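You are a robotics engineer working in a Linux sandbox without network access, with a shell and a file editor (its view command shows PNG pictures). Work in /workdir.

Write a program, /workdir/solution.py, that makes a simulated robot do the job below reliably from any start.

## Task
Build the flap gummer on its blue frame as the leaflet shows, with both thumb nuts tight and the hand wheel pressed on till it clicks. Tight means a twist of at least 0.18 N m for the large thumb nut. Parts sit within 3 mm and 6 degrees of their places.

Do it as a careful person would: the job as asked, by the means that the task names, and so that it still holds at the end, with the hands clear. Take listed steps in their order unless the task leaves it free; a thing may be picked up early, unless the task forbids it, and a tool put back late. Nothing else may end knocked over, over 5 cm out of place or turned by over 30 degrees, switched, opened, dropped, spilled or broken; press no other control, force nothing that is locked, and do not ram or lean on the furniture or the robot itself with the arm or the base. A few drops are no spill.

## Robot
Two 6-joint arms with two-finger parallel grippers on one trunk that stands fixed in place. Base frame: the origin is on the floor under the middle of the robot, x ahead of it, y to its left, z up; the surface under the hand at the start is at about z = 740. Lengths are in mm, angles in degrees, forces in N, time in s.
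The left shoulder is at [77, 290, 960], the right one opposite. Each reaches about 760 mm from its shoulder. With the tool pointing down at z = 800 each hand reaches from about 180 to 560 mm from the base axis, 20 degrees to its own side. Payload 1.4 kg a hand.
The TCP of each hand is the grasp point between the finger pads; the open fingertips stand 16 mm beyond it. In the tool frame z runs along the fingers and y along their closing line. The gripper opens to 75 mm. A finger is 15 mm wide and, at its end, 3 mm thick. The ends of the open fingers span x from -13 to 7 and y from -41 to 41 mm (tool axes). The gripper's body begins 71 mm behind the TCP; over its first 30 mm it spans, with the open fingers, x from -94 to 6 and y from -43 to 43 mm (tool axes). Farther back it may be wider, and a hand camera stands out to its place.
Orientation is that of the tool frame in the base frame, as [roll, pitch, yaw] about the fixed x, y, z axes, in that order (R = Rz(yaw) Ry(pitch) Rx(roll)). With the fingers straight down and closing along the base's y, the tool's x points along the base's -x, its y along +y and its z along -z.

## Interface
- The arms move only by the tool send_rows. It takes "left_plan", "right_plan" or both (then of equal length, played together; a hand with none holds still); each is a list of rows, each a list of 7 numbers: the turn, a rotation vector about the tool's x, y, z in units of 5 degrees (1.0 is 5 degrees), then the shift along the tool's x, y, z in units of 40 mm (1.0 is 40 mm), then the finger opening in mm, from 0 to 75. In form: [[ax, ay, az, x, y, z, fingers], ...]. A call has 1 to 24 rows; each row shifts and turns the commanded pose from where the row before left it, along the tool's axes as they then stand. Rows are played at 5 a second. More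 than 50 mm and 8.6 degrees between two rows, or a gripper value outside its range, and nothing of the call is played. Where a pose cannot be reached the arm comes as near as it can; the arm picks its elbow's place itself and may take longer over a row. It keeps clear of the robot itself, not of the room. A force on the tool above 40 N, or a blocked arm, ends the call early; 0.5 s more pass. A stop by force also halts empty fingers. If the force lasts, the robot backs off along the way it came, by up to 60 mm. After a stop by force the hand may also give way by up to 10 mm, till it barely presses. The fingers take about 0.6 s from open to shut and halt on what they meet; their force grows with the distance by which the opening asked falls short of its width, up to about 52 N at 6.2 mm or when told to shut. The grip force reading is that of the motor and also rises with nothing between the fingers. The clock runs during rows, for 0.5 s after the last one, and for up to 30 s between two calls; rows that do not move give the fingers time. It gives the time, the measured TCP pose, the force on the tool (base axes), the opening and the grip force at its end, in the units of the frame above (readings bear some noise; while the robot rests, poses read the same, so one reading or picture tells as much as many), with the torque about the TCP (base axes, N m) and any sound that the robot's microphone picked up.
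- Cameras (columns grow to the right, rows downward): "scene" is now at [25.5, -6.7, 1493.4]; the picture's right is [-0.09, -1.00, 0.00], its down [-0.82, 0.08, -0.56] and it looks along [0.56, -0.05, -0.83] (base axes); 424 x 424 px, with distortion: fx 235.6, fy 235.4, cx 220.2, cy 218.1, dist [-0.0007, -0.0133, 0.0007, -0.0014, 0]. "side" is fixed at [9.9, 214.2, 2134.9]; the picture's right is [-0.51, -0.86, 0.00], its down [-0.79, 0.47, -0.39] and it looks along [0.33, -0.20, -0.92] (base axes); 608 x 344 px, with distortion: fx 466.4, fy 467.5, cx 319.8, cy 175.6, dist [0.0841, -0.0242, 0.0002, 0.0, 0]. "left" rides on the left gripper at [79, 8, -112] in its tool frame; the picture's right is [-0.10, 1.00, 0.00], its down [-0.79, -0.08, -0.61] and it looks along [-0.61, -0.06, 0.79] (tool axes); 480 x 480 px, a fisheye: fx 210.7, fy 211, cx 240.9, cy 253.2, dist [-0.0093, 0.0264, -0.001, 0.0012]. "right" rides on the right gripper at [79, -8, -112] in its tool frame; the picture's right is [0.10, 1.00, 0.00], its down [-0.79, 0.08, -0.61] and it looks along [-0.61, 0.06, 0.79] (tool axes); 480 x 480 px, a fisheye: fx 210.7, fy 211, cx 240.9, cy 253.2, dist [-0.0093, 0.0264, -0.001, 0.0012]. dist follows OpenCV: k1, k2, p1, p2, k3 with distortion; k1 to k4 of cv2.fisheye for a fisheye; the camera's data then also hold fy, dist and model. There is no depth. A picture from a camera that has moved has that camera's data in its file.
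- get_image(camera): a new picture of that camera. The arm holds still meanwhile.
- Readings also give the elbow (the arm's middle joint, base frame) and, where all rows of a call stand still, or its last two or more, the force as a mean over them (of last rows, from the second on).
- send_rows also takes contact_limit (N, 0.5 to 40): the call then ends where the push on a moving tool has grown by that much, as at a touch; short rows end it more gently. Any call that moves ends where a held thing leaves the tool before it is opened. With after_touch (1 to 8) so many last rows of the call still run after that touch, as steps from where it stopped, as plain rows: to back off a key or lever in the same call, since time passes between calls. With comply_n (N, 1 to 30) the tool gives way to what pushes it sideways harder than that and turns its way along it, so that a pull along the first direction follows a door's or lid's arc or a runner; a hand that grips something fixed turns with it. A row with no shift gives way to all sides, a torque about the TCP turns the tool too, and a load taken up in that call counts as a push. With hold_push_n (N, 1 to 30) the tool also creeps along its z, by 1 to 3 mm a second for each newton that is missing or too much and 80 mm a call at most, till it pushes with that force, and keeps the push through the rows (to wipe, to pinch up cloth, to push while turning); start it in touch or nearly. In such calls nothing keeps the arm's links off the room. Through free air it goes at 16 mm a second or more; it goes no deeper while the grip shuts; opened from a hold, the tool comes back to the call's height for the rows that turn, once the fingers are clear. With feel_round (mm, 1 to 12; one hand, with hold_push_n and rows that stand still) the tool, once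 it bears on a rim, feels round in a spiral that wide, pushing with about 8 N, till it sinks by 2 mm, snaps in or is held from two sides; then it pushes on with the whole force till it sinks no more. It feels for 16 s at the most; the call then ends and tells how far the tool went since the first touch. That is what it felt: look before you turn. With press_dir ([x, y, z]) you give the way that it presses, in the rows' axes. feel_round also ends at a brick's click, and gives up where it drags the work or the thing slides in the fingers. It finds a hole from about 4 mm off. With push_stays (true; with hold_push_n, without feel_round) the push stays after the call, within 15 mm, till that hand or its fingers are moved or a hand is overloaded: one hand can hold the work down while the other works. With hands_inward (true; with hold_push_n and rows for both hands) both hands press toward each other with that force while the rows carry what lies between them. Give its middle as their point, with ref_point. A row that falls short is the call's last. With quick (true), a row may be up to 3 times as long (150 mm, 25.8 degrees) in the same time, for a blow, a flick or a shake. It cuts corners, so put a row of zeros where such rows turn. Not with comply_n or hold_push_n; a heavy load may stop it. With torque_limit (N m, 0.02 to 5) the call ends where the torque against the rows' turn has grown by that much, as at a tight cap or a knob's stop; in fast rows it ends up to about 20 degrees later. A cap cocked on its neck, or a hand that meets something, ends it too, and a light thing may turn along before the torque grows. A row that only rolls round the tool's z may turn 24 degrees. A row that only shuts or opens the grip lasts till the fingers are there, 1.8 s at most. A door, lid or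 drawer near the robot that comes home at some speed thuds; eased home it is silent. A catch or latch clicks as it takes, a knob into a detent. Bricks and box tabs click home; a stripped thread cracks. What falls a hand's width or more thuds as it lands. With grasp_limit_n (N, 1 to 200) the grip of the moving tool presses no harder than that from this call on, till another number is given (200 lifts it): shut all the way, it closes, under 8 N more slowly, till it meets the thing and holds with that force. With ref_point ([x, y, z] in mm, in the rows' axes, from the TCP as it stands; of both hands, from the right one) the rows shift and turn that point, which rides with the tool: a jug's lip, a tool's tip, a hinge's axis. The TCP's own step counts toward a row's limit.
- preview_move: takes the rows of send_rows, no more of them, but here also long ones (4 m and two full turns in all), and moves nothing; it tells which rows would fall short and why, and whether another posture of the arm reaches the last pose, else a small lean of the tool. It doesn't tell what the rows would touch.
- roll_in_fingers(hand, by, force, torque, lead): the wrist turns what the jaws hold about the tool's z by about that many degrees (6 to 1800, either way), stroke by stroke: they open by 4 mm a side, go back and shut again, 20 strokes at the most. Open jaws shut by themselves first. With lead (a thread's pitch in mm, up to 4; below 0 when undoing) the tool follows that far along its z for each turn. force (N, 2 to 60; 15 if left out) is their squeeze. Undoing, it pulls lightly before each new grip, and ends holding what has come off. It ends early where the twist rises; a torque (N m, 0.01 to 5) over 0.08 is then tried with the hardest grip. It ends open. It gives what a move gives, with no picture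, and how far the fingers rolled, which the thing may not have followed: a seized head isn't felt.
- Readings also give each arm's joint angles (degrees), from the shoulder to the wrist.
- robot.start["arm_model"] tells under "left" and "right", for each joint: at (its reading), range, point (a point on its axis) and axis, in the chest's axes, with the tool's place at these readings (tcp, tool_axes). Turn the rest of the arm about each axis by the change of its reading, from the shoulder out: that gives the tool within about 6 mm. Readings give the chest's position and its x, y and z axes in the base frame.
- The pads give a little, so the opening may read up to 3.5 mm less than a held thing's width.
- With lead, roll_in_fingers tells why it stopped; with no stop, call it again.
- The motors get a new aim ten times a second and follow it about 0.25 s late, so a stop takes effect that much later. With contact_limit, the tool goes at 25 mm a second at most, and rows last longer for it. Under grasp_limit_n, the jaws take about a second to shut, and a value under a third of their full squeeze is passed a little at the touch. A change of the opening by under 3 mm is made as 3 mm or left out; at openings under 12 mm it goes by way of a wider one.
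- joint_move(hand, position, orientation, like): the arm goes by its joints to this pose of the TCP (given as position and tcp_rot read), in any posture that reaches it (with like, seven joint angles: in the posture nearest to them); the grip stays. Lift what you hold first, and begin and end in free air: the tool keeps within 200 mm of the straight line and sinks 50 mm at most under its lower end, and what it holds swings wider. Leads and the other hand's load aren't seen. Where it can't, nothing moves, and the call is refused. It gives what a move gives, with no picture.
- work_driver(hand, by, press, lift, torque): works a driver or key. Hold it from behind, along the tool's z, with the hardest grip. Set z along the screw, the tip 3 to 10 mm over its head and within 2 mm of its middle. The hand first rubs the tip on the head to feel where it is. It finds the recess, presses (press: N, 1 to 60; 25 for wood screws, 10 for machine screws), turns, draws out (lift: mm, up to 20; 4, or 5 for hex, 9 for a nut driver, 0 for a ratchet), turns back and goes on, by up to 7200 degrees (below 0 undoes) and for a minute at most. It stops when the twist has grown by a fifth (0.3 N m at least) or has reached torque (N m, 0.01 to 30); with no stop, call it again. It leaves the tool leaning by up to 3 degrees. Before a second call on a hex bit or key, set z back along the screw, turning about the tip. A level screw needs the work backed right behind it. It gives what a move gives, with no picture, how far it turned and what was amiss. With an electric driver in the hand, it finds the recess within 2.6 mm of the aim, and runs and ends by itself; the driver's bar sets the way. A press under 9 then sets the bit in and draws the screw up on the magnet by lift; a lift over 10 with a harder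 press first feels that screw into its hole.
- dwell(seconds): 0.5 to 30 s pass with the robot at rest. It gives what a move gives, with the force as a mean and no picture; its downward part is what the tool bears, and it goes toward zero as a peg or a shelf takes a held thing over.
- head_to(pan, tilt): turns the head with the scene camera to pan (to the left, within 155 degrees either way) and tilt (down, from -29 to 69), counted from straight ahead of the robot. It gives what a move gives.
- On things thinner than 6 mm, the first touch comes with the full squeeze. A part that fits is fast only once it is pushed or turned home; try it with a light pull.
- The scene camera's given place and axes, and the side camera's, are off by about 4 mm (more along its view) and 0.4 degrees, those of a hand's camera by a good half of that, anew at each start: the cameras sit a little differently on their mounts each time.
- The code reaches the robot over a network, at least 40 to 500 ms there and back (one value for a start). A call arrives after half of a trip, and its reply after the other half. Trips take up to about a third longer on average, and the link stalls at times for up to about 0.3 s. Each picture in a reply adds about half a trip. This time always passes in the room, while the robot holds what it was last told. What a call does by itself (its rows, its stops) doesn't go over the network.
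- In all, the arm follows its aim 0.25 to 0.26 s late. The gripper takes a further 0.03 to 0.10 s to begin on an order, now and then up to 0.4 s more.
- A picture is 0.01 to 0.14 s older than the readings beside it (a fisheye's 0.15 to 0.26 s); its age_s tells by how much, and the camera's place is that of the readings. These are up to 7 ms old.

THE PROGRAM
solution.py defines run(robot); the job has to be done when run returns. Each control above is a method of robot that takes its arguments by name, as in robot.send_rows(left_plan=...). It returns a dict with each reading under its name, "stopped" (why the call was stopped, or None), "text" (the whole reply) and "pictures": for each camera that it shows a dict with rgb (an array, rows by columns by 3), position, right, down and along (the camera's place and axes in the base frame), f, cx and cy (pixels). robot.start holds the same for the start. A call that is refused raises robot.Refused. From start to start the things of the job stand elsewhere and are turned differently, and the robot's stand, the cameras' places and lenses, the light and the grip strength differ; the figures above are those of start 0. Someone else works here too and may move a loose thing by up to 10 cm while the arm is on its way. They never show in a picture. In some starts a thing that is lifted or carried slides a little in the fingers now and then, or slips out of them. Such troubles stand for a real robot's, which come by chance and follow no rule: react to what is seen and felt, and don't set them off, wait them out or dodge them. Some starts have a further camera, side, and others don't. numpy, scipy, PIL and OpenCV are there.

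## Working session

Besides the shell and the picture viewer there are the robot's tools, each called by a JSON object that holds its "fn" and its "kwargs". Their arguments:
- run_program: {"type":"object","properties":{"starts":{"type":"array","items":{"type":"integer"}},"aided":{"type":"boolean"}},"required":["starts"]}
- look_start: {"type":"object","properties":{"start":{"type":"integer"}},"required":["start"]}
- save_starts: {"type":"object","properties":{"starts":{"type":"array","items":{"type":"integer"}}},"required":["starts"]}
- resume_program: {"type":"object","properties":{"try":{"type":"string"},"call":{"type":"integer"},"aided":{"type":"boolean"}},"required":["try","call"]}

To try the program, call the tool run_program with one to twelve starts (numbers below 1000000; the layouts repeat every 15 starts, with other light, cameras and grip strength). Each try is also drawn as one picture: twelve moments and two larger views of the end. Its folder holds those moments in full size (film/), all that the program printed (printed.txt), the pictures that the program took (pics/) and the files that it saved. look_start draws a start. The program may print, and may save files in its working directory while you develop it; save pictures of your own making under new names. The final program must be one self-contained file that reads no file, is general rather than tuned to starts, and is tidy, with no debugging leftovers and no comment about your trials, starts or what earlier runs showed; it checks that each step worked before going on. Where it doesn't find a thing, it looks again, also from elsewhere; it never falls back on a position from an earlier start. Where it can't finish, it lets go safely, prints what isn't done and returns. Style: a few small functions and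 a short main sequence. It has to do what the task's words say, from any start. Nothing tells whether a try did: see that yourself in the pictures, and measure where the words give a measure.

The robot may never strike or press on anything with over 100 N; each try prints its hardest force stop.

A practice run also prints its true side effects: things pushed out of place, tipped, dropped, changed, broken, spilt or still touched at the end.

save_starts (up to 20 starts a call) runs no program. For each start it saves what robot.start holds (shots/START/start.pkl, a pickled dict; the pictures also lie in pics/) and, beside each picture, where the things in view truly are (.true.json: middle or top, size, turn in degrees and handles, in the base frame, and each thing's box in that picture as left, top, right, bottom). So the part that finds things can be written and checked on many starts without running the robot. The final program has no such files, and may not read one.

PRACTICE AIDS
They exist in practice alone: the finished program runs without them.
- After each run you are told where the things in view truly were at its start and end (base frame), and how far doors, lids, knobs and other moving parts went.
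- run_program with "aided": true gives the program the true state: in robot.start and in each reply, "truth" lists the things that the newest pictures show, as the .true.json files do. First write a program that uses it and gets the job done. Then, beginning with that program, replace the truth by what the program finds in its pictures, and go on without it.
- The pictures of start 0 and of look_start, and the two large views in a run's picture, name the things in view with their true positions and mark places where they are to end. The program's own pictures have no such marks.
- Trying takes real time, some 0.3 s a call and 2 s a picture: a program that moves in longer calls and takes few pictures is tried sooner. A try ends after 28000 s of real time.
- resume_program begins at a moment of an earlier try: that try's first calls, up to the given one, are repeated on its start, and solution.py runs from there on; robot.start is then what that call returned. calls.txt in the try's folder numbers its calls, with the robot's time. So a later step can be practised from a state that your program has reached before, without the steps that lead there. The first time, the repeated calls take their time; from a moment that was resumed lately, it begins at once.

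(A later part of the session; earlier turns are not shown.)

```bash
cd /workdir && ls src dev runs && wc -l src/*.py
```

```text
dev:
S.py
__pycache__
arm.py
base.py
ck.py
e1.py
e2.py
e3.py
e4.py
ed.py
lay.py
lg.sh
m_frame.py
m_frame2.py
m_grip.py
m_grip2.py
m_kin.py
m_long.py
m_long2.py
m_scene.py
m_scene2.py
m_scene3.py
mk.sh
mkworld.py
mtools.py
off.py
path.py
replay.py
show.py
sv.sh
t_f.py
t_l.py
t_mosaic.py
t_plan.py
t_site.py
t_survey.py
t_sv2.py
t_truecal.py
t_truecal2.py
t_truecal3.py
tools.py
vis.py
vis0.py
x1.py
x2.py
x3.py
x4.py
x5.py
x6.py
xlib.py
xrun.py

runs:
002_start2
003_start9
004_start3
005_start8
005_start9
006_start12
006_start8
007_start15
007_start16
007_start17
007_start19
007_start20
007_start22
007_start24
007_start26
007_start27
007_start29
009_start15
009_start16
009_start19
009_start24
009_start29
010_start15
010_start16
010_start19
010_start29
011_start24
012_start24
013_start24
014_start19
014_start24
014_start29
015_start29
016_start24
016_start29
017_start15
017_start16
017_start17
017_start19
017_start20
017_start22
017_start24
017_start26
017_start27
017_start29
017_start39
017_start54
018_start54
019_start16
019_start17
019_start20
019_start21
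019_start23
019_start25
019_start27
019_start29
019_start39

src:
a_geometry.py
b_shapes.py
b_things.py
c_vision.py
d_arm.py
e_finding.py
f_planning.py
g_handling.py
h_survey.py
i_frame.py
j_fasten.py
k_main.py
   81 src/a_geometry.py
  150 src/b_shapes.py
   93 src/b_things.py
  189 src/c_vision.py
  196 src/d_arm.py
  291 src/e_finding.py
  154 src/f_planning.py
  225 src/g_handling.py
   78 src/h_survey.py
  127 src/i_frame.py
   28 src/j_fasten.py
   52 src/k_main.py
 1664 total
```

```bash
cd /workdir && cat src/a_geometry.py src/b_shapes.py src/b_things.py
```

```text
"""Builds the flap gummer with two soft arms, guided by the hand cameras. Lengths in mm, angles in degrees."""
import collections
import contextlib
import functools
import itertools

import cv2
import numpy as np
from scipy.optimize import least_squares
from scipy.spatial import ConvexHull
from scipy.spatial.transform import Rotation

BENCH = 740.0
DOWN = np.diag([-1.0, 1, -1])
UP = np.array([0.0, 0, 1])


class Trouble(Exception):
    """A step did not work out."""


# ---------------------------------------------------------------- geometry

def turn(vector):
    return Rotation.from_rotvec(np.array(vector, float), degrees=True).as_matrix()


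def rotvec(rotation):
    return Rotation.from_matrix(rotation[..., :3, :3]).as_rotvec(degrees=True)


def about(axis, angle):
    return turn(np.multiply.outer(angle, np.eye(3)["xyz".index(axis)]))


def pose(rotation=np.eye(3), place=(0, 0, 0)):
    out = np.zeros(np.broadcast_shapes(np.shape(rotation)[:-2], np.shape(place)[:-1]) + (4, 4))
    out[..., :3, :3], out[..., :3, 3], out[..., 3, 3] = rotation, place, 1
    return out


def shift(x=0, y=0, z=0):
    return pose(place=(x, y, z))


def on_bench(x, y, yaw):
    return pose(about("z", yaw), np.stack(np.broadcast_arrays(x, y, BENCH), -1))


def nudge(six):
    """The pose for a rotation vector and a shift."""
    return pose(turn(six[:3]), six[3:])


def difference(a, b):
    """The rotation vector and shift, in a's axes, that lead from a to b."""
    step = inv(a) @ b
    return np.concatenate([rotvec(step), step[..., :3, 3]], -1)


def carry(where, points):
    return np.asarray(points) @ np.swapaxes(where[..., :3, :3], -1, -2) + where[..., None, :3, 3]


def unit(vector):
    return vector / (norm(vector)[..., None] + 1e-12)


def norm(vector):
    return np.sqrt(np.einsum("...i,...i", vector, vector))


def line(a, b, step=12.0):
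    """Poses on the straight way from a to b, without a."""
    six = difference(a, b)
    count = int(max(norm(six[3:]) / step, norm(six[:3]) / 4)) + 1
    return [a @ nudge(six * (i + 1) / count) for i in range(count)]


inv = np.linalg.inv


# ---------------------------------------------------------------- shapes

# Red against blue, green against purple, and lightness, all relative to the bench; nan stands for any.
ANY = np.nan
COLOURS = dict(bench=(0, 0, 0), blue=(-.55, -.05, ANY), bronze=(.95, -.1, ANY), brass=(.8, .15, ANY),
               red=(.75, -.4, ANY), orange=(1, -.28, ANY), yellow=(1.1, .25, ANY), wood=(.55, -.08, ANY),
               cream=(.1, 0, 1), steel=(0, 0, ANY), black=(0, 0, -1), hole=(ANY, ANY, -2), finger=(0, 0, -1))
TINTS = np.array(list(COLOURS.values()), float)
FINGER = list(COLOURS).index("finger")


class Solid:
    """A convex solid between two rings of corners."""

    def __init__(self, lower, upper, colour, bevel=0.0):
        count = len(lower)
        self.colour, self.bevel = list(COLOURS).index(colour), bevel
        self.corners = c = np.vstack([lower, upper]).astype(float)
        i = np.arange(count)
        j = (i + 1) % count
        lids = [np.cross(c[k + 1] - c[k], c[k + count // 2 + 1] - c[k]) for k in (0, count)]
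        normals, anchors = unit(np.vstack([np.cross(c[j] - c[i], c[i + count] - c[i]), *lids])), c[np.r_[i, 0, count]]
        self.normals = normals * np.sign(((anchors - c.mean(0)) * normals).sum(1))[:, None]
        self.offsets = (self.normals * anchors).sum(1)
        self.faces = [*c[np.c_[i, j, j + count, i + count]], c[:count], c[count:]]
        self.edges = c[np.c_[np.r_[i, i + count, i], np.r_[j, j + count, i + count]]]
        self.sides = self.normals[np.c_[np.r_[i, i, i], np.r_[0 * i + count, 0 * i + count + 1, (i - 1) % count]]]


class Shape:
    """Some solids, with points along their edges."""

    def __init__(self, *solids, step=2.0):
        self.solids = solids
        self.normals, self.offsets, self.corners, edges, sides = (
            np.concatenate([getattr(solid, name) for solid in solids])
            for name in ("normals", "offsets", "corners", "edges", "sides"))
        self.low, self.high = self.corners.min(0), self.corners.max(0)
        self.middle, self.radius = (self.low + self.high) / 2, norm(self.high - self.low) / 2
        self.first = np.cumsum([0] + [len(solid.offsets) for solid in solids[:-1]])
        along = edges[:, 1] - edges[:, 0]
        counts = np.ceil(norm(along) / step).astype(int) * (norm(along) > .5)
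        edge = np.repeat(np.arange(len(edges)), counts)
        share = np.concatenate([(np.arange(count) + .5) / count for count in counts if count])
        self.points = edges[edge, 0] + share[:, None] * along[edge]
        self.tangents, self.sides = unit(along[edge]), sides[edge]
        self.bevels = np.concatenate([[solid.bevel] * len(solid.edges) for solid in solids])[edge]

    def outline(self, eye):
        """Points, directions and bevels of the edges that would show from eye if nothing hid them."""
        facing = np.einsum("ijk,ik->ij", self.sides, eye - self.points) > 0
        rim, both, flat = facing[:, 0] ^ facing[:, 1], self.sides.sum(1), self.sides.prod(1).sum(1)
        outward = unit(np.cross(self.tangents, eye - self.points))
        outward = np.where(rim[:, None], outward * np.sign((outward * both).sum(1))[:, None], unit(both))
        points = self.points + self.bevels[:, None] * (outward - both / (1 + flat)[:, None])
        shown = rim | (facing.all(1) & (flat < .8))
        return points[shown], self.tangents[shown], self.bevels[shown]


def span(size):
    return (-size, size) if np.isscalar(size) else size


def prism(x, outline, colour, bevel=0.0):
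    return Solid(*[[(end, y, z) for y, z in outline] for end in span(x)], colour, bevel)


def box(x, y, z, colour, bevel=0.0):
    y, z = span(y), span(z)
    return prism(x, [(y[0], z[0]), (y[1], z[0]), (y[1], z[1]), (y[0], z[1])], colour, bevel)


def circle(radius):
    count = 12 if radius < 5 else 24
    angles = np.arange(count) * 2 * np.pi / count
    return np.c_[np.cos(angles), np.sin(angles)] * radius * 2 / (1 + np.cos(np.pi / count))


def peg(x, y, z, radius, colour):
    return Solid(*[[(x + u, y + v, end) for u, v in circle(radius)] for end in z], colour)


def hole(x, y, z, radius):
    return peg(x, y, (z - .3, z + .1), radius, "hole")


def axle(x, radius, colour="steel"):
    return prism(x, circle(radius), colour)


def frame_end(s):
    """Posts, lugs, pins and stud at one end of the frame: x runs along the rollers, y from the label to the back."""
    x, base, top = (s * 83.4, s * 96.7), 21.8, 108
    outlines = ([(-14.5, base), (5.3, base), (5.3, 105), (2.3, top), (-14.5, top)],
                [(25.5, base), (45.3, base), (45.3, top), (28.5, top), (25.5, 105)],
                [(45.3, base), (48.8, base), (48.8, 58), (45.3, 61)],
                [(57.8, base), (67.3, base), (67.3, 60), (60.8, 60), (57.8, 57)])
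    blocks = ((x, (5.3, 25.5), 45), (x, (48.8, 57.8), 48.5), ((s * 59.2, s * 72.5), (-61, -15.9), 64),
              ((s * 42.4, s * 58), (-13.6, -10.8), 26), ((s * 42.4, s * 58), (41.5, 45.2), 26),
              ((s * 77.1, s * 80.6), (.3, 30), 26))
    pins = ((90, 35.4, (top, 136.5), 2.9), (90, -4.6, (top, 120), 2.5),
            (66, -51.1, (64, 83.6), 2.5), (66, -23.1, (64, 83.6), 2.5))
    return ([prism(x, outline, "blue") for outline in outlines]
            + [box(u, v, (base, height), "blue") for u, v, height in blocks]
            + [peg(s * u, v, z, radius, "steel") for u, v, z, radius in pins])


def finger(s, gap, more=0.0, colour="finger"):
    """One finger in the tool's axes, grown by more."""
    rings = [[(x, s * (gap / 2 + y), z) for x, y in ((back - more, -more), (5.5 + more, -more),
                                                     (5.5 + more, thick + more), (back - more, thick + more))]
             for z, back, thick in ((16 + more, -5, 3), (-10, -26, 9), (-35, -45, 20), (-52, -83, 28), (-64, -90, 28))]
    return [Solid(a, b, colour) for a, b in zip(rings, rings[1:])]


@functools.lru_cache
def finger_points(gap):
    return Shape(*finger(-1, gap), *finger(1, gap), step=7).points


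BOTH = (-1, 1)
PALM = [box((-90, 3), 44, (-90, -68), "finger"), peg(-44, 0, (-250, -90), 30, "finger")]
CAMERA = Solid(*[[(x, y, z) for x, z in ((90, -102), (106, -124), (84, -141), (67, -120))] for y in (-22, 22)], "finger")
HOUSING = Shape(*PALM, CAMERA, box((-45, -12), 22, (-90, -68), "finger"), box((3, 70), 15, (-140, -120), "finger"), step=16).points
SHAPES = {
    "frame": Shape(box(105, (-69.5, 71.2), (0, 21.8), "blue", 2.4), *frame_end(-1), *frame_end(1), step=2.5),
    "block": Shape(box(10.3, 5.4, (0, 4), "bronze"),
                   *[prism(10.3, [(s * 5.4, 0), (s * 9.6, 0), (s * 9.6, 30.6), (s * 7, 30.6), (s * 5.4, 29)], "bronze")
                     for s in BOTH],
                   *[box((t * 7.6, t * 10.3), (s * 9.6, s * 13.3), (0, 30.6), "bronze") for s in BOTH for t in BOTH]),
    "trough": Shape(box(74.5, 23.5, (0, 1.5), "steel"), *[box(75.8, (s * 23.5, s * 25), (0, 22.8), "steel") for s in BOTH],
                    *[box((s * 74.3, s * 75.8), 23.5, (0, 22.8), "steel") for s in BOTH]),
    "brass roller": Shape(axle(69, 17, "brass"), axle(78.2, 7.6), axle(102.8, 4.9), axle((102, 106), 7.3),
                          axle((106, 119), 3.7)),
    "red roller": Shape(axle(69, 13.9, "red"), axle(78.2, 7.6), axle(102.8, 4.9)),
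    "wiper": Shape(box(100, 4.1, (0, 22), "steel"), box(81.5, (-20.6, -4.1), (5, 6.6), "yellow")),
    "cap": Shape(box(11, 28.9, (0, 8.4), "steel"), hole(0, -20, 8.4, 3.35), hole(0, 20, 8.4, 3.35)),
    "buffer": Shape(peg(0, 0, (0, 9.3), 9, "black"), hole(0, 0, 9.3, 3.3)),
    "nut": Shape(peg(0, 0, (0, 12.1), 12.5, "brass"), hole(0, 0, 12.1, 2.95)),
    "wheel": Shape(peg(0, 0, (15, 23), 27, "black"), peg(0, 0, (0, 15), 9, "black"), peg(0, 0, (22, 23.2), 6, "brass")),
    "table": Shape(box(79.9, 28, (0, 5.8), "cream"), *[hole(s * 66, t * 14, 5.8, 3.4) for s in BOTH for t in BOTH]),
    "fence": Shape(box(7, 25.8, (0, 15.6), "orange"), hole(0, -14, 15.6, 3.4), hole(0, 14, 15.6, 3.4)),
    "mount": Shape(box((-60, 175), 435, (0, 160), "black"), step=20),
    "rest": Shape(box(80, 28, (0, 14), "wood")),
    "rack": Shape(box(100, 74.5, (0, 3.6), "wood"),
                  *[box((s * 83.5, s * 93.5), (y + t * 5, y + t * 15), (3.6, 29), "wood")
                    for s in BOTH for t in BOTH for y in (-40, 40)]),
}



# ---------------------------------------------------------------- the kit

# count: how many there are. rest: the height of the shape's origin when it lies ready. level, colour: where in the
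# shape it is sought, and what shows there. period: the turn after which it looks the same (0: round). weight: in N.
# grips: the axis that the fingers close along, the width there, the height of the pads, the lowest level for the
# fingertips, and how far off the middle they may be. gates: the heights in the frame at which it enters a fit.
Kind = collections.namedtuple("Kind", "count rest level colour period weight grips gates", defaults=(0, (), ()))
KINDS = {
    "frame": Kind(1, 0, 21.8, "blue", 360),
    "block": Kind(4, 0, 15, "bronze", 180, .8, [("x", 20.6, 24, 1, 0), ("y", 26.6, 24, 1, 0)], [106]),
    "trough": Kind(1, 0, 22.8, "steel", 180, 1, [("y", 50, 14, 6, 60)], [110, 78, 28]),
    "brass roller": Kind(1, 25, 0, "brass", 360, 5.3, [("y", 34, -2, -12, 20)], [114, 81]),
    "wiper": Kind(1, 0, 6.6, "yellow", 360, 1.5, [("y", 8.2, 15, 11, 40)], [103, 59]),
    "red roller": Kind(1, 25, 0, "red", 180, 1.5, [("y", 27.8, -1, -12, 40)], [114]),
    "cap": Kind(2, 0, 8.4, "steel", 180, .6, [("x", 22, 4, .5, 18), ("y", 57.8, 4, .5, 0)], [138, 120]),
    "buffer": Kind(2, 0, 9.3, "black", 0, 0, [("y", 18, 4, 1, 0)], [138]),
    "nut": Kind(2, 0, 12.1, "brass", 0, .4, [("y", 25, 6, 2, 0)], [138]),
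    "wheel": Kind(1, 0, 23, "black", 0, .5, [("y", 54, 19, 2, 0)]),
    "table": Kind(1, 14, 5.8, "cream", 180, .7, [("y", 56, 3, -1, 60)], [85]),
    "fence": Kind(2, 0, 15.6, "orange", 180, .2, [("x", 14, 9, 2, 16), ("y", 51.6, 9, 2, 0)], [85]),
}
# How the parts may come to lie after a fall, as turns of their shapes.
FALLS = {"block": [(90, 0, 0), (0, 90, 0), (180, 0, 0)], "fence": [(0, 90, 0)], "buffer": [(90, 0, 0)], "nut": [(90, 0, 0)],
         "wheel": [(40, 0, 0), (180, 0, 0)], "table": [(0, 0, 0)], "brass roller": [(0, 0, 0)], "red roller": [(0, 0, 0)]}
# The leaflet's steps: each part with its seat in the frame's axes.
STEPS = [
    *[("block", shift(s * 90, 15.4, 45.5)) for s in BOTH],
    ("trough", shift(0, 15.4, 23)),
    ("brass roller", shift(0, 15.4, 55)),
    ("wiper", shift(0, 53.3, 48.5)),
    *[("block", shift(s * 90, 15.4, 76.5)) for s in BOTH],
    ("red roller", shift(0, 15.4, 86)),
    *[("cap", shift(s * 90, 15.4, 108)) for s in BOTH],
    *[("buffer", shift(s * 90, 35.4, 116.4)) for s in BOTH],
    *[("nut", shift(s * 90, 35.4, 125.7)) for s in BOTH],
    ("wheel", pose(about("y", 90), (106, 15.4, 55))),
    ("table", shift(0, -37.1, 64)),
    *[("fence", shift(s * 66, -37.1, 69.8)) for s in BOTH],
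]


class Thing:
    """A thing on the bench, or one that rides on a hand or on the frame."""

    def __init__(self, kind, where):
        self.kind, self.shape, self.on, self.local = kind, SHAPES[kind], None, where

    @property
    def pose(self):
        return self.on.pose @ self.local if self.on else self.local

    @property
    def place(self):
        return self.pose[:3, 3]

    @property
    def corners(self):
        return carry(self.pose, self.shape.corners)

    def put(self, where, on=None):
        self.on, self.local = on, inv(on.pose) @ where if on else where


@functools.lru_cache
def symmetries(kind):
    """The turns that leave a part as it was."""
    period = KINDS[kind].period or 15
    rolls = np.arange(0, 360, 15) if "roller" in kind else [0]
    return pose(about("z", np.arange(0, 360, period))[:, None] @ about("x", rolls)).reshape(-1, 4, 4)


def alike(kind, where, wanted):
    """Of the poses that are as good as where, the one that is turned most like wanted."""
    poses = where @ symmetries(kind)
    return poses[(poses * wanted)[:, :3, :3].sum((1, 2)).argmax()]


def stances(kind):
    """The ways a thing may rest on the bench; in the first it lies ready."""
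    shape, fallen = SHAPES[kind], [turn(fall) for fall in FALLS.get(kind, ())]
    return [shift(z=KINDS[kind].rest), *[pose(r, [*-r[:2] @ shape.middle, -(shape.corners @ r[2]).min()]) for r in fallen]]


def levelled(kind, where):
    """The pose of a thing that rests on the bench, nearest to a measured one."""
    ways = (np.array(stances(kind))[:, None] @ symmetries(kind)).reshape(-1, 4, 4)
    flat = where @ inv(ways)
    yaws = np.degrees(np.arctan2(flat[:, 1, 0] - flat[:, 0, 1], flat[:, 0, 0] + flat[:, 1, 1]))
    poses = on_bench(0, 0, yaws) @ ways
    poses[:, :2, 3] = where[:2, 3]
    return poses[norm(difference(where, poses)).argmin()]
```

```bash
cd /workdir && cat src/c_vision.py src/d_arm.py
```

```text
# ---------------------------------------------------------------- seeing

def tint(rgb):
    red, green, blue = np.moveaxis(rgb, -1, 0)
    light = (red + green + blue) / 3 + .2
    return np.stack([(red - blue) / light, (green - (red + blue) / 2) / light, np.log(np.maximum(light, .1) / 1.2)], -1)


def cast(scene, rays):
    """Depth, colour and normal at which rays from the camera meet the scene: (shape, pose in the camera) pairs."""
    normals = np.vstack([shape.normals @ where[:3, :3].T for shape, where in scene]).astype(np.float32)
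    offsets = np.concatenate([shape.offsets + shape.normals @ where[:3, :3].T @ where[:3, 3] for shape, where in scene])
    solids = [solid for shape, _ in scene for solid in shape.solids]
    first = np.cumsum([0] + [len(solid.offsets) for solid in solids[:-1]])
    slope = rays.astype(np.float32) @ normals.T + np.float32(1e-9)
    reach, far = (offsets - .03).astype(np.float32) / slope, np.float32(1e9)
    enter = np.where(slope < 0, reach, -far)
    near = np.maximum.reduceat(enter, first, 1)
    near[(near > np.minimum.reduceat(np.where(slope < 0, far, reach), first, 1)) | (near < 0)] = far
    depth, colours = near.min(1), np.array([solid.colour for solid in solids])
    return depth, np.where(depth < far, colours[near.argmin(1)], 0), normals[(enter == depth[:, None]).argmax(1)]


class View:
    """A picture of a hand's fisheye camera, balanced on the grey gripper so that the bench is about 1, 1, 1."""

    def __init__(self, picture, hand):
        self.hand, self.joints = hand, hand.joints
        self.focal, self.centre = np.float32([(picture["f"], picture["fy"]), (picture["cx"], picture["cy"])])
        self.bend = np.float32([*picture["dist"][::-1], 1])
        self.gripper = Shape(*finger(-1, hand.gap, 1.2), *finger(1, hand.gap, 1.2), *PALM, step=50)
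        grey = picture["rgb"][400:450, 215:265].mean((0, 1)) + 1
        self.white = 100 * grey / grey.mean() * [1.025, 1.01, .965]
        self.raw = picture["rgb"]

    @property
    @functools.lru_cache(5)
    def rgb(self):
        return np.float32(self.raw / self.white)

    @property
    def pose(self):
        return self.hand.tool_at(self.joints) @ self.hand.mount

    def project(self, points):
        """Pixels of points in the camera's axes."""
        off = norm(points[..., :2])[..., None] + 1e-9
        angle = np.arctan2(off, points[..., 2:])
        return points[..., :2] / off * angle * np.polyval(self.bend, angle ** 2) * self.focal + self.centre

    def rays(self, pixels):
        flat = (pixels - self.centre) / self.focal
        angle = off = norm(flat)[..., None] + 1e-9
        for _ in range(8):
            angle = off / np.polyval(self.bend, angle ** 2)
        return np.concatenate([flat / off * np.sin(angle), np.cos(angle)], -1)

    def inside(self, pixels):
        return ((pixels > 3) & (pixels < len(self.raw) - 4)).all(-1) & (norm(pixels - self.centre) < 235)

    def hidden(self, pixels):
        """Whether the gripper covers these pixels."""
        mask = np.zeros(self.raw.shape[:2], np.uint8)
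        for solid in self.gripper.solids:
            for face in solid.faces:
                cv2.fillConvexPoly(mask, self.project(carry(inv(self.hand.mount), face)).round().astype(np.int32), 1)
        return cv2.remap(cv2.dilate(mask, np.ones((11, 11))), pixels.astype(np.float32), None, cv2.INTER_NEAREST) > 0

    def sample(self, pixels, smooth=cv2.INTER_LINEAR):
        return cv2.remap(self.rgb, pixels.astype(np.float32), None, smooth)

    def scene(self, shape, where, others):
        """The shape, the gripper and such other things as lie in line with the shape, in the camera's axes."""
        if others is None:
            return [(shape, inv(self.pose) @ where)]
        back = inv(self.pose)
        scene = [(s, back @ p) for s, p in [(shape, where), *[(o.shape, o.pose) for o in others]]]
        middles = np.array([carry(p, s.middle)[0] for s, p in scene])
        sizes = np.arcsin(np.minimum([s.radius for s, _ in scene] / norm(middles), 1))
        near = np.arccos(np.clip(unit(middles) @ unit(middles[0]), -1, 1)) < sizes + sizes[0]
        return [*itertools.compress(scene, near), (self.gripper, inv(self.hand.mount))]


class Edges:
    """The edges of a shape that should show in a view, and the steps of colour that are due across them."""

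    def __init__(self, view, shape, where, others, most=800):
        scene = view.scene(shape, where, others)
        self.view, self.pose = view, scene[0][1]
        points, tangents, bevels = shape.outline(inv(self.pose)[:3, 3])
        seen = carry(self.pose, points)
        keep = np.flatnonzero(view.inside(view.project(seen)))
        keep = keep[np.linspace(0, len(keep) - 1, min(len(keep), most)).astype(int)]
        keep = keep[cast(scene, unit(seen[keep]))[0] > norm(seen[keep]) - 1 - 4 * bevels[keep]]
        if len(keep) < 8:
            raise Trouble("the thing is out of sight")
        pixels = view.project(seen[keep])
        across = unit(view.project(seen[keep] + .1 * tangents[keep] @ self.pose[:3, :3].T) - pixels) @ [[0, 1], [-1, 0]]
        gap = (.9 + 95 * bevels[keep] / norm(seen[keep]))[:, None] * across
        (_, a, facing_a), (_, b, facing_b) = (cast(scene, view.rays(pixels + s * gap)) for s in BOTH)
        real = ((a != b) | ((facing_a * facing_b).sum(1) < .8)) & (a + b > 0) & (a != FINGER) & (b != FINGER)
        if real.sum() < 8:
            raise Trouble("the thing is hidden")
        self.points, self.pixels, self.across = points[keep[real]], pixels[real], across[real]
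        step = np.nan_to_num(TINTS[b[real]] - TINTS[a[real]])
        hue = norm(step[:, :2])[:, None]
        self.due = np.where(hue > .3, step * [1, 1, 0] / (.4 * hue ** 2 + 1e-6), np.sign(step) * [0, 0, 6.5])
        self.worth = np.where(self.due.any(1), 1, .5)
        sorts = 64 * np.maximum(a, b)[real] + 4 * np.minimum(a, b)[real] + np.abs(tangents[keep[real]]).argmax(1)
        self.rarity = (np.bincount(sorts)[sorts] + 6.0) ** -.6

    def share(self, weights):
        """How much of the edges these weights stand for; each sort of edge has a say, however short it is."""
        return self.rarity @ weights / (self.rarity @ self.worth + .5)

    def contrast(self, before, after):
        agree = np.clip(np.einsum("ijk,ik->ij", tint(after) - tint(before), self.due), 0, 1)
        step = norm(after - before) / (np.einsum("ijk->ij", after + before) / 3 + .6)
        return np.where(self.worth[:, None] < 1, .5, agree) * step ** 2 / (step ** 2 + .12 ** 2)

    def search(self, reach):
        """Lists the steps in the picture along each edge's normal, with their weights."""
        offsets = np.arange(-reach - 1.5, reach + 1.6, .5)
        lines = self.pixels[:, None] + offsets[:, None] * self.across[:, None]
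        along = (self.across @ [[0, 1], [-1, 0]])[:, None]
        colours = sum(self.view.sample(lines + s * along, cv2.INTER_CUBIC) for s in (-.8, 0, .8)) / 3
        steps = norm(colours[:, 2:] - colours[:, :-2])
        a, b, c = steps[:, 1:-3], steps[:, 2:-2], steps[:, 3:-1]
        peak = (b > a) & (b >= c)
        self.offsets = offsets[3:-3] + peak * .25 * (a - c) / np.minimum(a - 2 * b + c, -1e-6)
        self.weights = peak * self.contrast(colours[:, :-6], colours[:, 6:])

    def match(self, moved, blur):
        weights = self.weights * np.exp(-(self.offsets - moved[:, None]) ** 2 / (2 * blur ** 2))
        best = np.arange(len(moved)), weights.argmax(1)
        return self.offsets[best] - moved, weights[best]

    def slopes(self):
        """How far each edge moves in the picture when the shape turns or shifts in its own axes."""
        seen = carry(self.pose, self.points)
        slope = np.stack([((self.view.project(seen + .01 * axis) - self.pixels) * self.across).sum(1) * 100
                          for axis in self.pose[:3, :3].T], 1)
        return np.hstack([np.radians(np.cross(self.points, slope)), slope])

    def best_slide(self, reach):
        """The pixel of the edges' middle before and after the slide that lays them best on the picture, and a score."""
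        stride = 1 + reach // 12
        slides = np.mgrid[-reach:reach + 1:stride, -reach:reach + 1:stride].reshape(2, -1).T
        sides = (self.view.sample((self.pixels + s * (.5 + .7 * stride) * self.across)[:, None] + slides) for s in BOTH)
        scores = self.share(self.contrast(*sides))
        return self.pixels.mean(0) + [(0, 0), slides[scores.argmax()]], scores.max()


def slide(view, shape, guess, reach, others=()):
    """Moves the shape level by up to about reach, to where its edges agree best with the picture."""
    edges = Edges(view, shape, guess, others, 250)
    middle = carry(guess, edges.points.mean(0))[0] - view.pose[:3, 3]
    pixels, score = edges.best_slide(int(reach * view.focal[0] / norm(middle)) + 1)
    old, new = (ray * middle[2] / min(ray[2], -.1) for ray in view.rays(pixels) @ view.pose[:3, :3].T)
    return shift(*(new - old)[:2]) @ guess, score


class Fit:
    """A shape's pose as seen in a view, the share of its edges that were found, and how certain the pose is."""

    def __init__(self, view, where, share, certainty):
        self.view, self.in_camera, self.share, self.certainty = view, inv(view.pose) @ where, share, certainty

    @property
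    def pose(self):
        return self.view.pose @ self.in_camera


def refine(view, shape, guess, spread, others=(), blurs=(3, 1.5, .8), start=None):
    """Lays the shape's edges on the picture. spread: how far off the guess may be, as turns and shifts in the
    shape's axes."""
    where, trust = guess if start is None else start, np.diag(1 / np.square(spread, dtype=float))
    for blur in blurs:
        edges = Edges(view, shape, where, others)
        edges.search(int(2 * blur + 1.5))
        slopes, strayed, change = edges.slopes(), difference(guess, where), np.zeros(6)
        for narrowing in (1, 1, .8, .8, .6, .6, .6):
            errors, weights = edges.match(slopes @ change, blur * narrowing)
            pull = slopes.T * weights * min(4, 400 / len(weights))
            change += np.linalg.solve(pull @ slopes + trust, pull @ errors - trust @ (change + strayed))
        where = where @ nudge(change)
    return Fit(view, where, edges.share(edges.match(slopes @ change, 1)[1]), pull @ slopes)



# ---------------------------------------------------------------- arms

LOWEST = np.array([-145, -88, -72, -178, -80, -118.0])
HIGHEST = np.array([145, 118, 85, -2, 80, 118.0])
UPPER_ARM, FOREARM, WRIST, TOOL = np.array([(0, 0, 264), (245, 0, 60), (0, 0, -74), (-44, 0, -166.3)])
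# For each joint: its stiffness in N mm a degree, the middle and half the width of the band of aims in which friction
# holds it, by how much it scatters in a small step, and by how many rows it trails the shoulder.
STIFFNESS = np.array([1400, 1400, 1400, 175, 175, 175])
SAG, SLACK = np.array([0, -.3, -.15, 0, 0, 0]), np.array([.33, 1.5, .85, 1.1, 1.1, .8])
SCATTER, LAG = np.array([.07, .25, .25, .14, .1, .12]), np.array([0, 0, 0, .6, .6, .6])


def links(side, joints):
    """The poses of elbow, wrist and tool for the joint angles of the left (side 1) or right (-1) arm."""
    swing, shoulder, elbow, pitch, roll, spin = np.moveaxis(joints, -1, 0)
    elbow = (shift(60, 300 * side, 960) @ pose(about("z", swing)) @ pose(about("y", shoulder), (20, 0, 0))
             @ pose(about("y", elbow), UPPER_ARM))
    wrist = elbow @ pose(about("y", pitch), FOREARM)
    return elbow, wrist, wrist @ pose(about("x", roll) @ about("z", spin), WRIST) @ pose(DOWN, TOOL)


def inverse(side, tool):
    """The joint angles for one or many poses of the tool; out of reach, the elbow's goes beyond its range."""
    rotation = tool[..., :3, :3] @ DOWN
    x, y, z = np.moveaxis(tool[..., :3, 3] - rotation @ TOOL - [60, 300 * side, 960], -1, 0)
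    swing = np.arctan2(y, x)
    cos, sin = np.cos(swing)[..., None], np.sin(swing)[..., None]
    ahead, aside = cos * rotation[..., 0, :] + sin * rotation[..., 1, :], cos * rotation[..., 1, :] - sin * rotation[..., 0, :]
    pitch = np.arctan2(ahead[..., 2], rotation[..., 2, 2])
    x, z, upper, fore = np.hypot(x, y) - 20 + 74 * np.sin(pitch), z + 74 * np.cos(pitch), norm(UPPER_ARM), norm(FOREARM)
    bend = np.arccos(np.clip((x * x + z * z - upper ** 2 - fore ** 2) / (2 * upper * fore), -1, 1))
    shoulder = np.arctan2(x, z) - np.arctan2(fore * np.sin(bend), upper + fore * np.cos(bend))
    elbow = bend - np.arctan2(FOREARM[0], FOREARM[2])
    return np.degrees(np.stack([swing, shoulder, elbow, pitch - shoulder - elbow, -np.arcsin(aside[..., 2].clip(-1, 1)),
                                np.arctan2(aside[..., 0], aside[..., 1])], -1))


class Hand:
    """One arm with its gripper and camera. It is steered by its joint angles, which are soft and stick."""

    def __init__(self, robot, name):
        self.robot, self.name, self.side = robot, name, 1 if name == "left" else -1
        self.shoulder = np.array([60, 300 * self.side, 960])
        self.offsets, self.sag, self.slack = np.zeros(6), SAG, SLACK
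        self.lead, self.opening, self.held = np.zeros(6), 75.0, None
        self.read(robot.start)
        self.aim = self.joints
        camera = robot.start["pictures"][name]
        axes = turn(rotvec(np.transpose([camera["right"], camera["down"], camera["along"]])))
        self.mount = inv(self.pose) @ pose(axes, camera["position"])

    def read(self, reply):
        name, side = self.name, self.side
        rough = np.delete(reply[name + "_joint angles"], 2) * [-side, 1, 1, 1, side, side] - [0, 0, 90, 90, 90 * side, 0]
        rotation = Rotation.from_euler("xyz", reply[name + "_tcp_rot"], degrees=True).as_matrix()
        self.joints = np.clip(inverse(side, pose(rotation, reply[name + "_position"])), rough - .1, rough + .1)
        self.gap, self.reply = reply[name + "_width"], reply

    def tool_at(self, joints):
        return links(self.side, joints + self.offsets)[2]

    @property
    def pose(self):
        return self.tool_at(self.joints)

    def joints_for(self, tool):
        return inverse(self.side, tool) - self.offsets

    def margin(self, tool):
        """How far the joints stay from the ends of their ranges at these poses; the elbow's counts less."""
        joints = self.joints_for(tool)
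        return (np.minimum(joints - LOWEST, HIGHEST - joints) * [1, 1, .5, 1, 1, 1]).min(-1)

    def nearest(self, tool):
        """The joint angles for a pose, which is leant outward as far as the reach demands."""
        axis = unit(np.cross(tool[:3, 3] - self.shoulder, UP))
        leant = pose(turn(np.outer(np.arange(0, 60, .5), axis)) @ tool[:3, :3], tool[:3, 3])
        return np.clip(self.joints_for(leant[np.minimum(self.margin(leant), 1.5).argmax()]), LOWEST, HIGHEST)

    def hull(self, joints, gap):
        """Points on fingers, gripper and forearm."""
        elbow, wrist, tool = links(self.side, joints + self.offsets)
        under = [(x, y, z) for x, z in ((40, -35), (100, 15), (160, 25), (220, 20)) for y in (-25, 25)]
        motors = [(x, y, z) for x in (-95, -30, 35) for y in (-30, 30) for z in (-105, -30)]
        gripper = np.vstack([finger_points(round(gap)), HOUSING])
        return np.concatenate([carry(tool, gripper), carry(elbow, under), carry(wrist, motors)], -2)

    def slopes(self, joints, place):
        """How the tool turns, and how a place on it shifts, for a degree of each joint."""
        tools = self.tool_at(joints + np.eye(7, 6, -1) / 100)
        marks = tools @ inv(tools[0]) @ shift(*place)
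        return difference(marks[0], marks[1:]) * 100

    def look(self):
        return View(self.robot.get_image(camera=self.name)["pictures"][self.name], self)

    def jump(self, joints):
        """Goes by the joints; afterwards the aim is known for certain."""
        goal = links(self.side, joints)[2]
        angles = Rotation.from_matrix(goal[:3, :3]).as_euler("xyz", degrees=True)
        self.read(self.robot.joint_move(hand=self.name, position=goal[:3, 3].tolist(), orientation=angles.tolist()))
        self.aim = joints

    def rows(self, aims):
        """The rows that lead the aim through these joint angles."""
        rows = []
        for aim in np.clip(aims, LOWEST, HIGHEST):
            for count in itertools.count(1):
                poses = links(self.side, np.linspace(self.aim, aim, count + 1))[2]
                steps = difference(poses[:-1], poses[1:])
                if norm(steps[:, :3]).max() < 8.4 and norm(steps[:, 3:]).max() < 48:
                    break
            rows += [[*step.tolist(), float(self.opening)] for step in steps / [5, 5, 5, 40, 40, 40]]
            self.aim = aim
        return rows

    def play(self, aims):
        rows = self.rows(aims)
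        for first in range(0, len(rows), 24):
            self.read(self.robot.send_rows(**{self.name + "_plan": rows[first:first + 24]}))
            if self.reply["stopped"] or "out of reach" in self.reply["text"]:
                reason = self.reply["stopped"] or "out of reach"
                self.jump(self.joints)
                raise Trouble(f"the {self.name} arm was stopped: {reason}")

    def give(self, joints, place, force, torque=(0, 0, 0)):
        """By how much the joints give way when the tool exerts a force at a place, and a torque in N mm."""
        slopes = self.slopes(joints, place)
        return (np.degrees(slopes[:, 3:]) @ force + slopes[:, :3] @ torque) / STIFFNESS

    def bias(self, joints):
        """By how much the aim has to lead the joints to bear the arm and what it holds, and to push as intended."""
        if not self.held:
            return self.sag + self.lead
        place = (self.tool_at(joints) @ self.held.local)[:3, 3]
        return self.sag + self.lead + self.give(joints, place, UP * KINDS[self.held.kind].weight)

    def follow(self, path, free=True):
        """Drags the joints through these angles, then lets them rest in the middle of their friction. In free air,
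        what they fall short by corrects the idea of that friction."""
        aims, start, stuck, way = [], self.joints, self.joints, np.zeros(6)
        for goal, speed in zip(path, np.gradient([start, *path, path[-1]], axis=0)[1:]):
            moving = np.abs(goal - stuck) > .08
            way, stuck = np.where(moving, np.sign(goal - stuck), way), np.where(moving, goal, stuck)
            rest = stuck + self.bias(stuck)
            aims.append(rest + way * self.slack + LAG * speed)
        self.play([*aims, *[rest + way * self.slack] * 2, rest])
        if free:
            short = np.clip(way * (stuck - self.joints), -.8, .8)
            short = np.where(np.abs(self.joints - start) < .1, np.maximum(short, .3 * SLACK * np.abs(way)), short)
            self.slack = np.clip(self.slack + .4 * short, .7 * SLACK, 1.8 * SLACK)
            self.sag = np.clip(self.sag + .3 * short * way, SAG - SLACK, SAG + SLACK)

    def glide(self, path, pace=1.0, free=True):
        """Follows a path of joint angles with a soft start and stop; pace 1 is about 170 mm a second."""
        path = np.vstack([self.joints, *path])
        tools = self.tool_at(path)
        steps = difference(tools[:-1], tools[1:])
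        gone = np.cumsum([0, *np.maximum(norm(steps[:, :3]) / 6.5, norm(steps[:, 3:]) / 34) + 1e-6]) / pace
        count = int(gone[-1] + min(4, 1 + 2 * gone[-1]))
        speeds = np.minimum(np.minimum(np.arange(count), np.arange(count)[::-1]) + .7, 3.5)
        times = np.cumsum(speeds) / speeds.sum() * gone[-1]
        self.follow(np.transpose([np.interp(times, gone, angles) for angles in path.T]), free)

    def way(self, start, goal):
        return [self.nearest(tool) for tool in line(start, goal)]

    def move(self, goal, pace=1.0, free=True):
        self.glide(self.way(self.pose, goal), pace, free)

    def grip(self, opening):
        rows, self.opening = 3 + int(abs(opening - self.gap) / 25), opening
        self.play([self.joints + self.bias(self.joints)] * rows)

    def settle(self, goal, place, spread, dip=False, tries=6):
        """Brings the tool to a pose with as few joints as will do. spread: the turns and the shifts at a place
        that are tolerable. With dip the shoulder stays, so that the goal is reached later by that joint alone."""
        for _ in range(tries):
            here = carry(self.pose @ inv(goal), place)[0]
            error = np.r_[rotvec(goal @ inv(self.pose)), place - here] / spread
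            slopes, choices = self.slopes(self.joints, here) / spread, []
            for moved in itertools.product((0, 1), (1,) if dip else (0, 1), *[(0, 1)] * 4):
                step = np.linalg.lstsq(slopes.T * moved, error, rcond=None)[0]
                noise = SCATTER * norm(slopes) * moved * [1, not dip, 1, 1, 1, 1]
                choices.append((norm(error - step @ slopes) ** 2 + noise @ noise + .2 * sum(moved), step))
            step = min(choices, key=lambda choice: choice[0])[1] * [1, not dip, 1, 1, 1, 1]
            if np.abs(step).max() < .08 or choices[0][0] < 1.2:
                return
            self.follow([self.joints + step + np.sign(step.round(3)) * .05])

    def dip(self, place, depth):
        """Lowers a place on the tool by the shoulder alone, which keeps the other joints' errors out of it."""
        angle = -depth / self.slopes(self.joints, place)[1, 5]
        self.glide([self.joints + np.eye(6)[1] * angle], .1, False)
```

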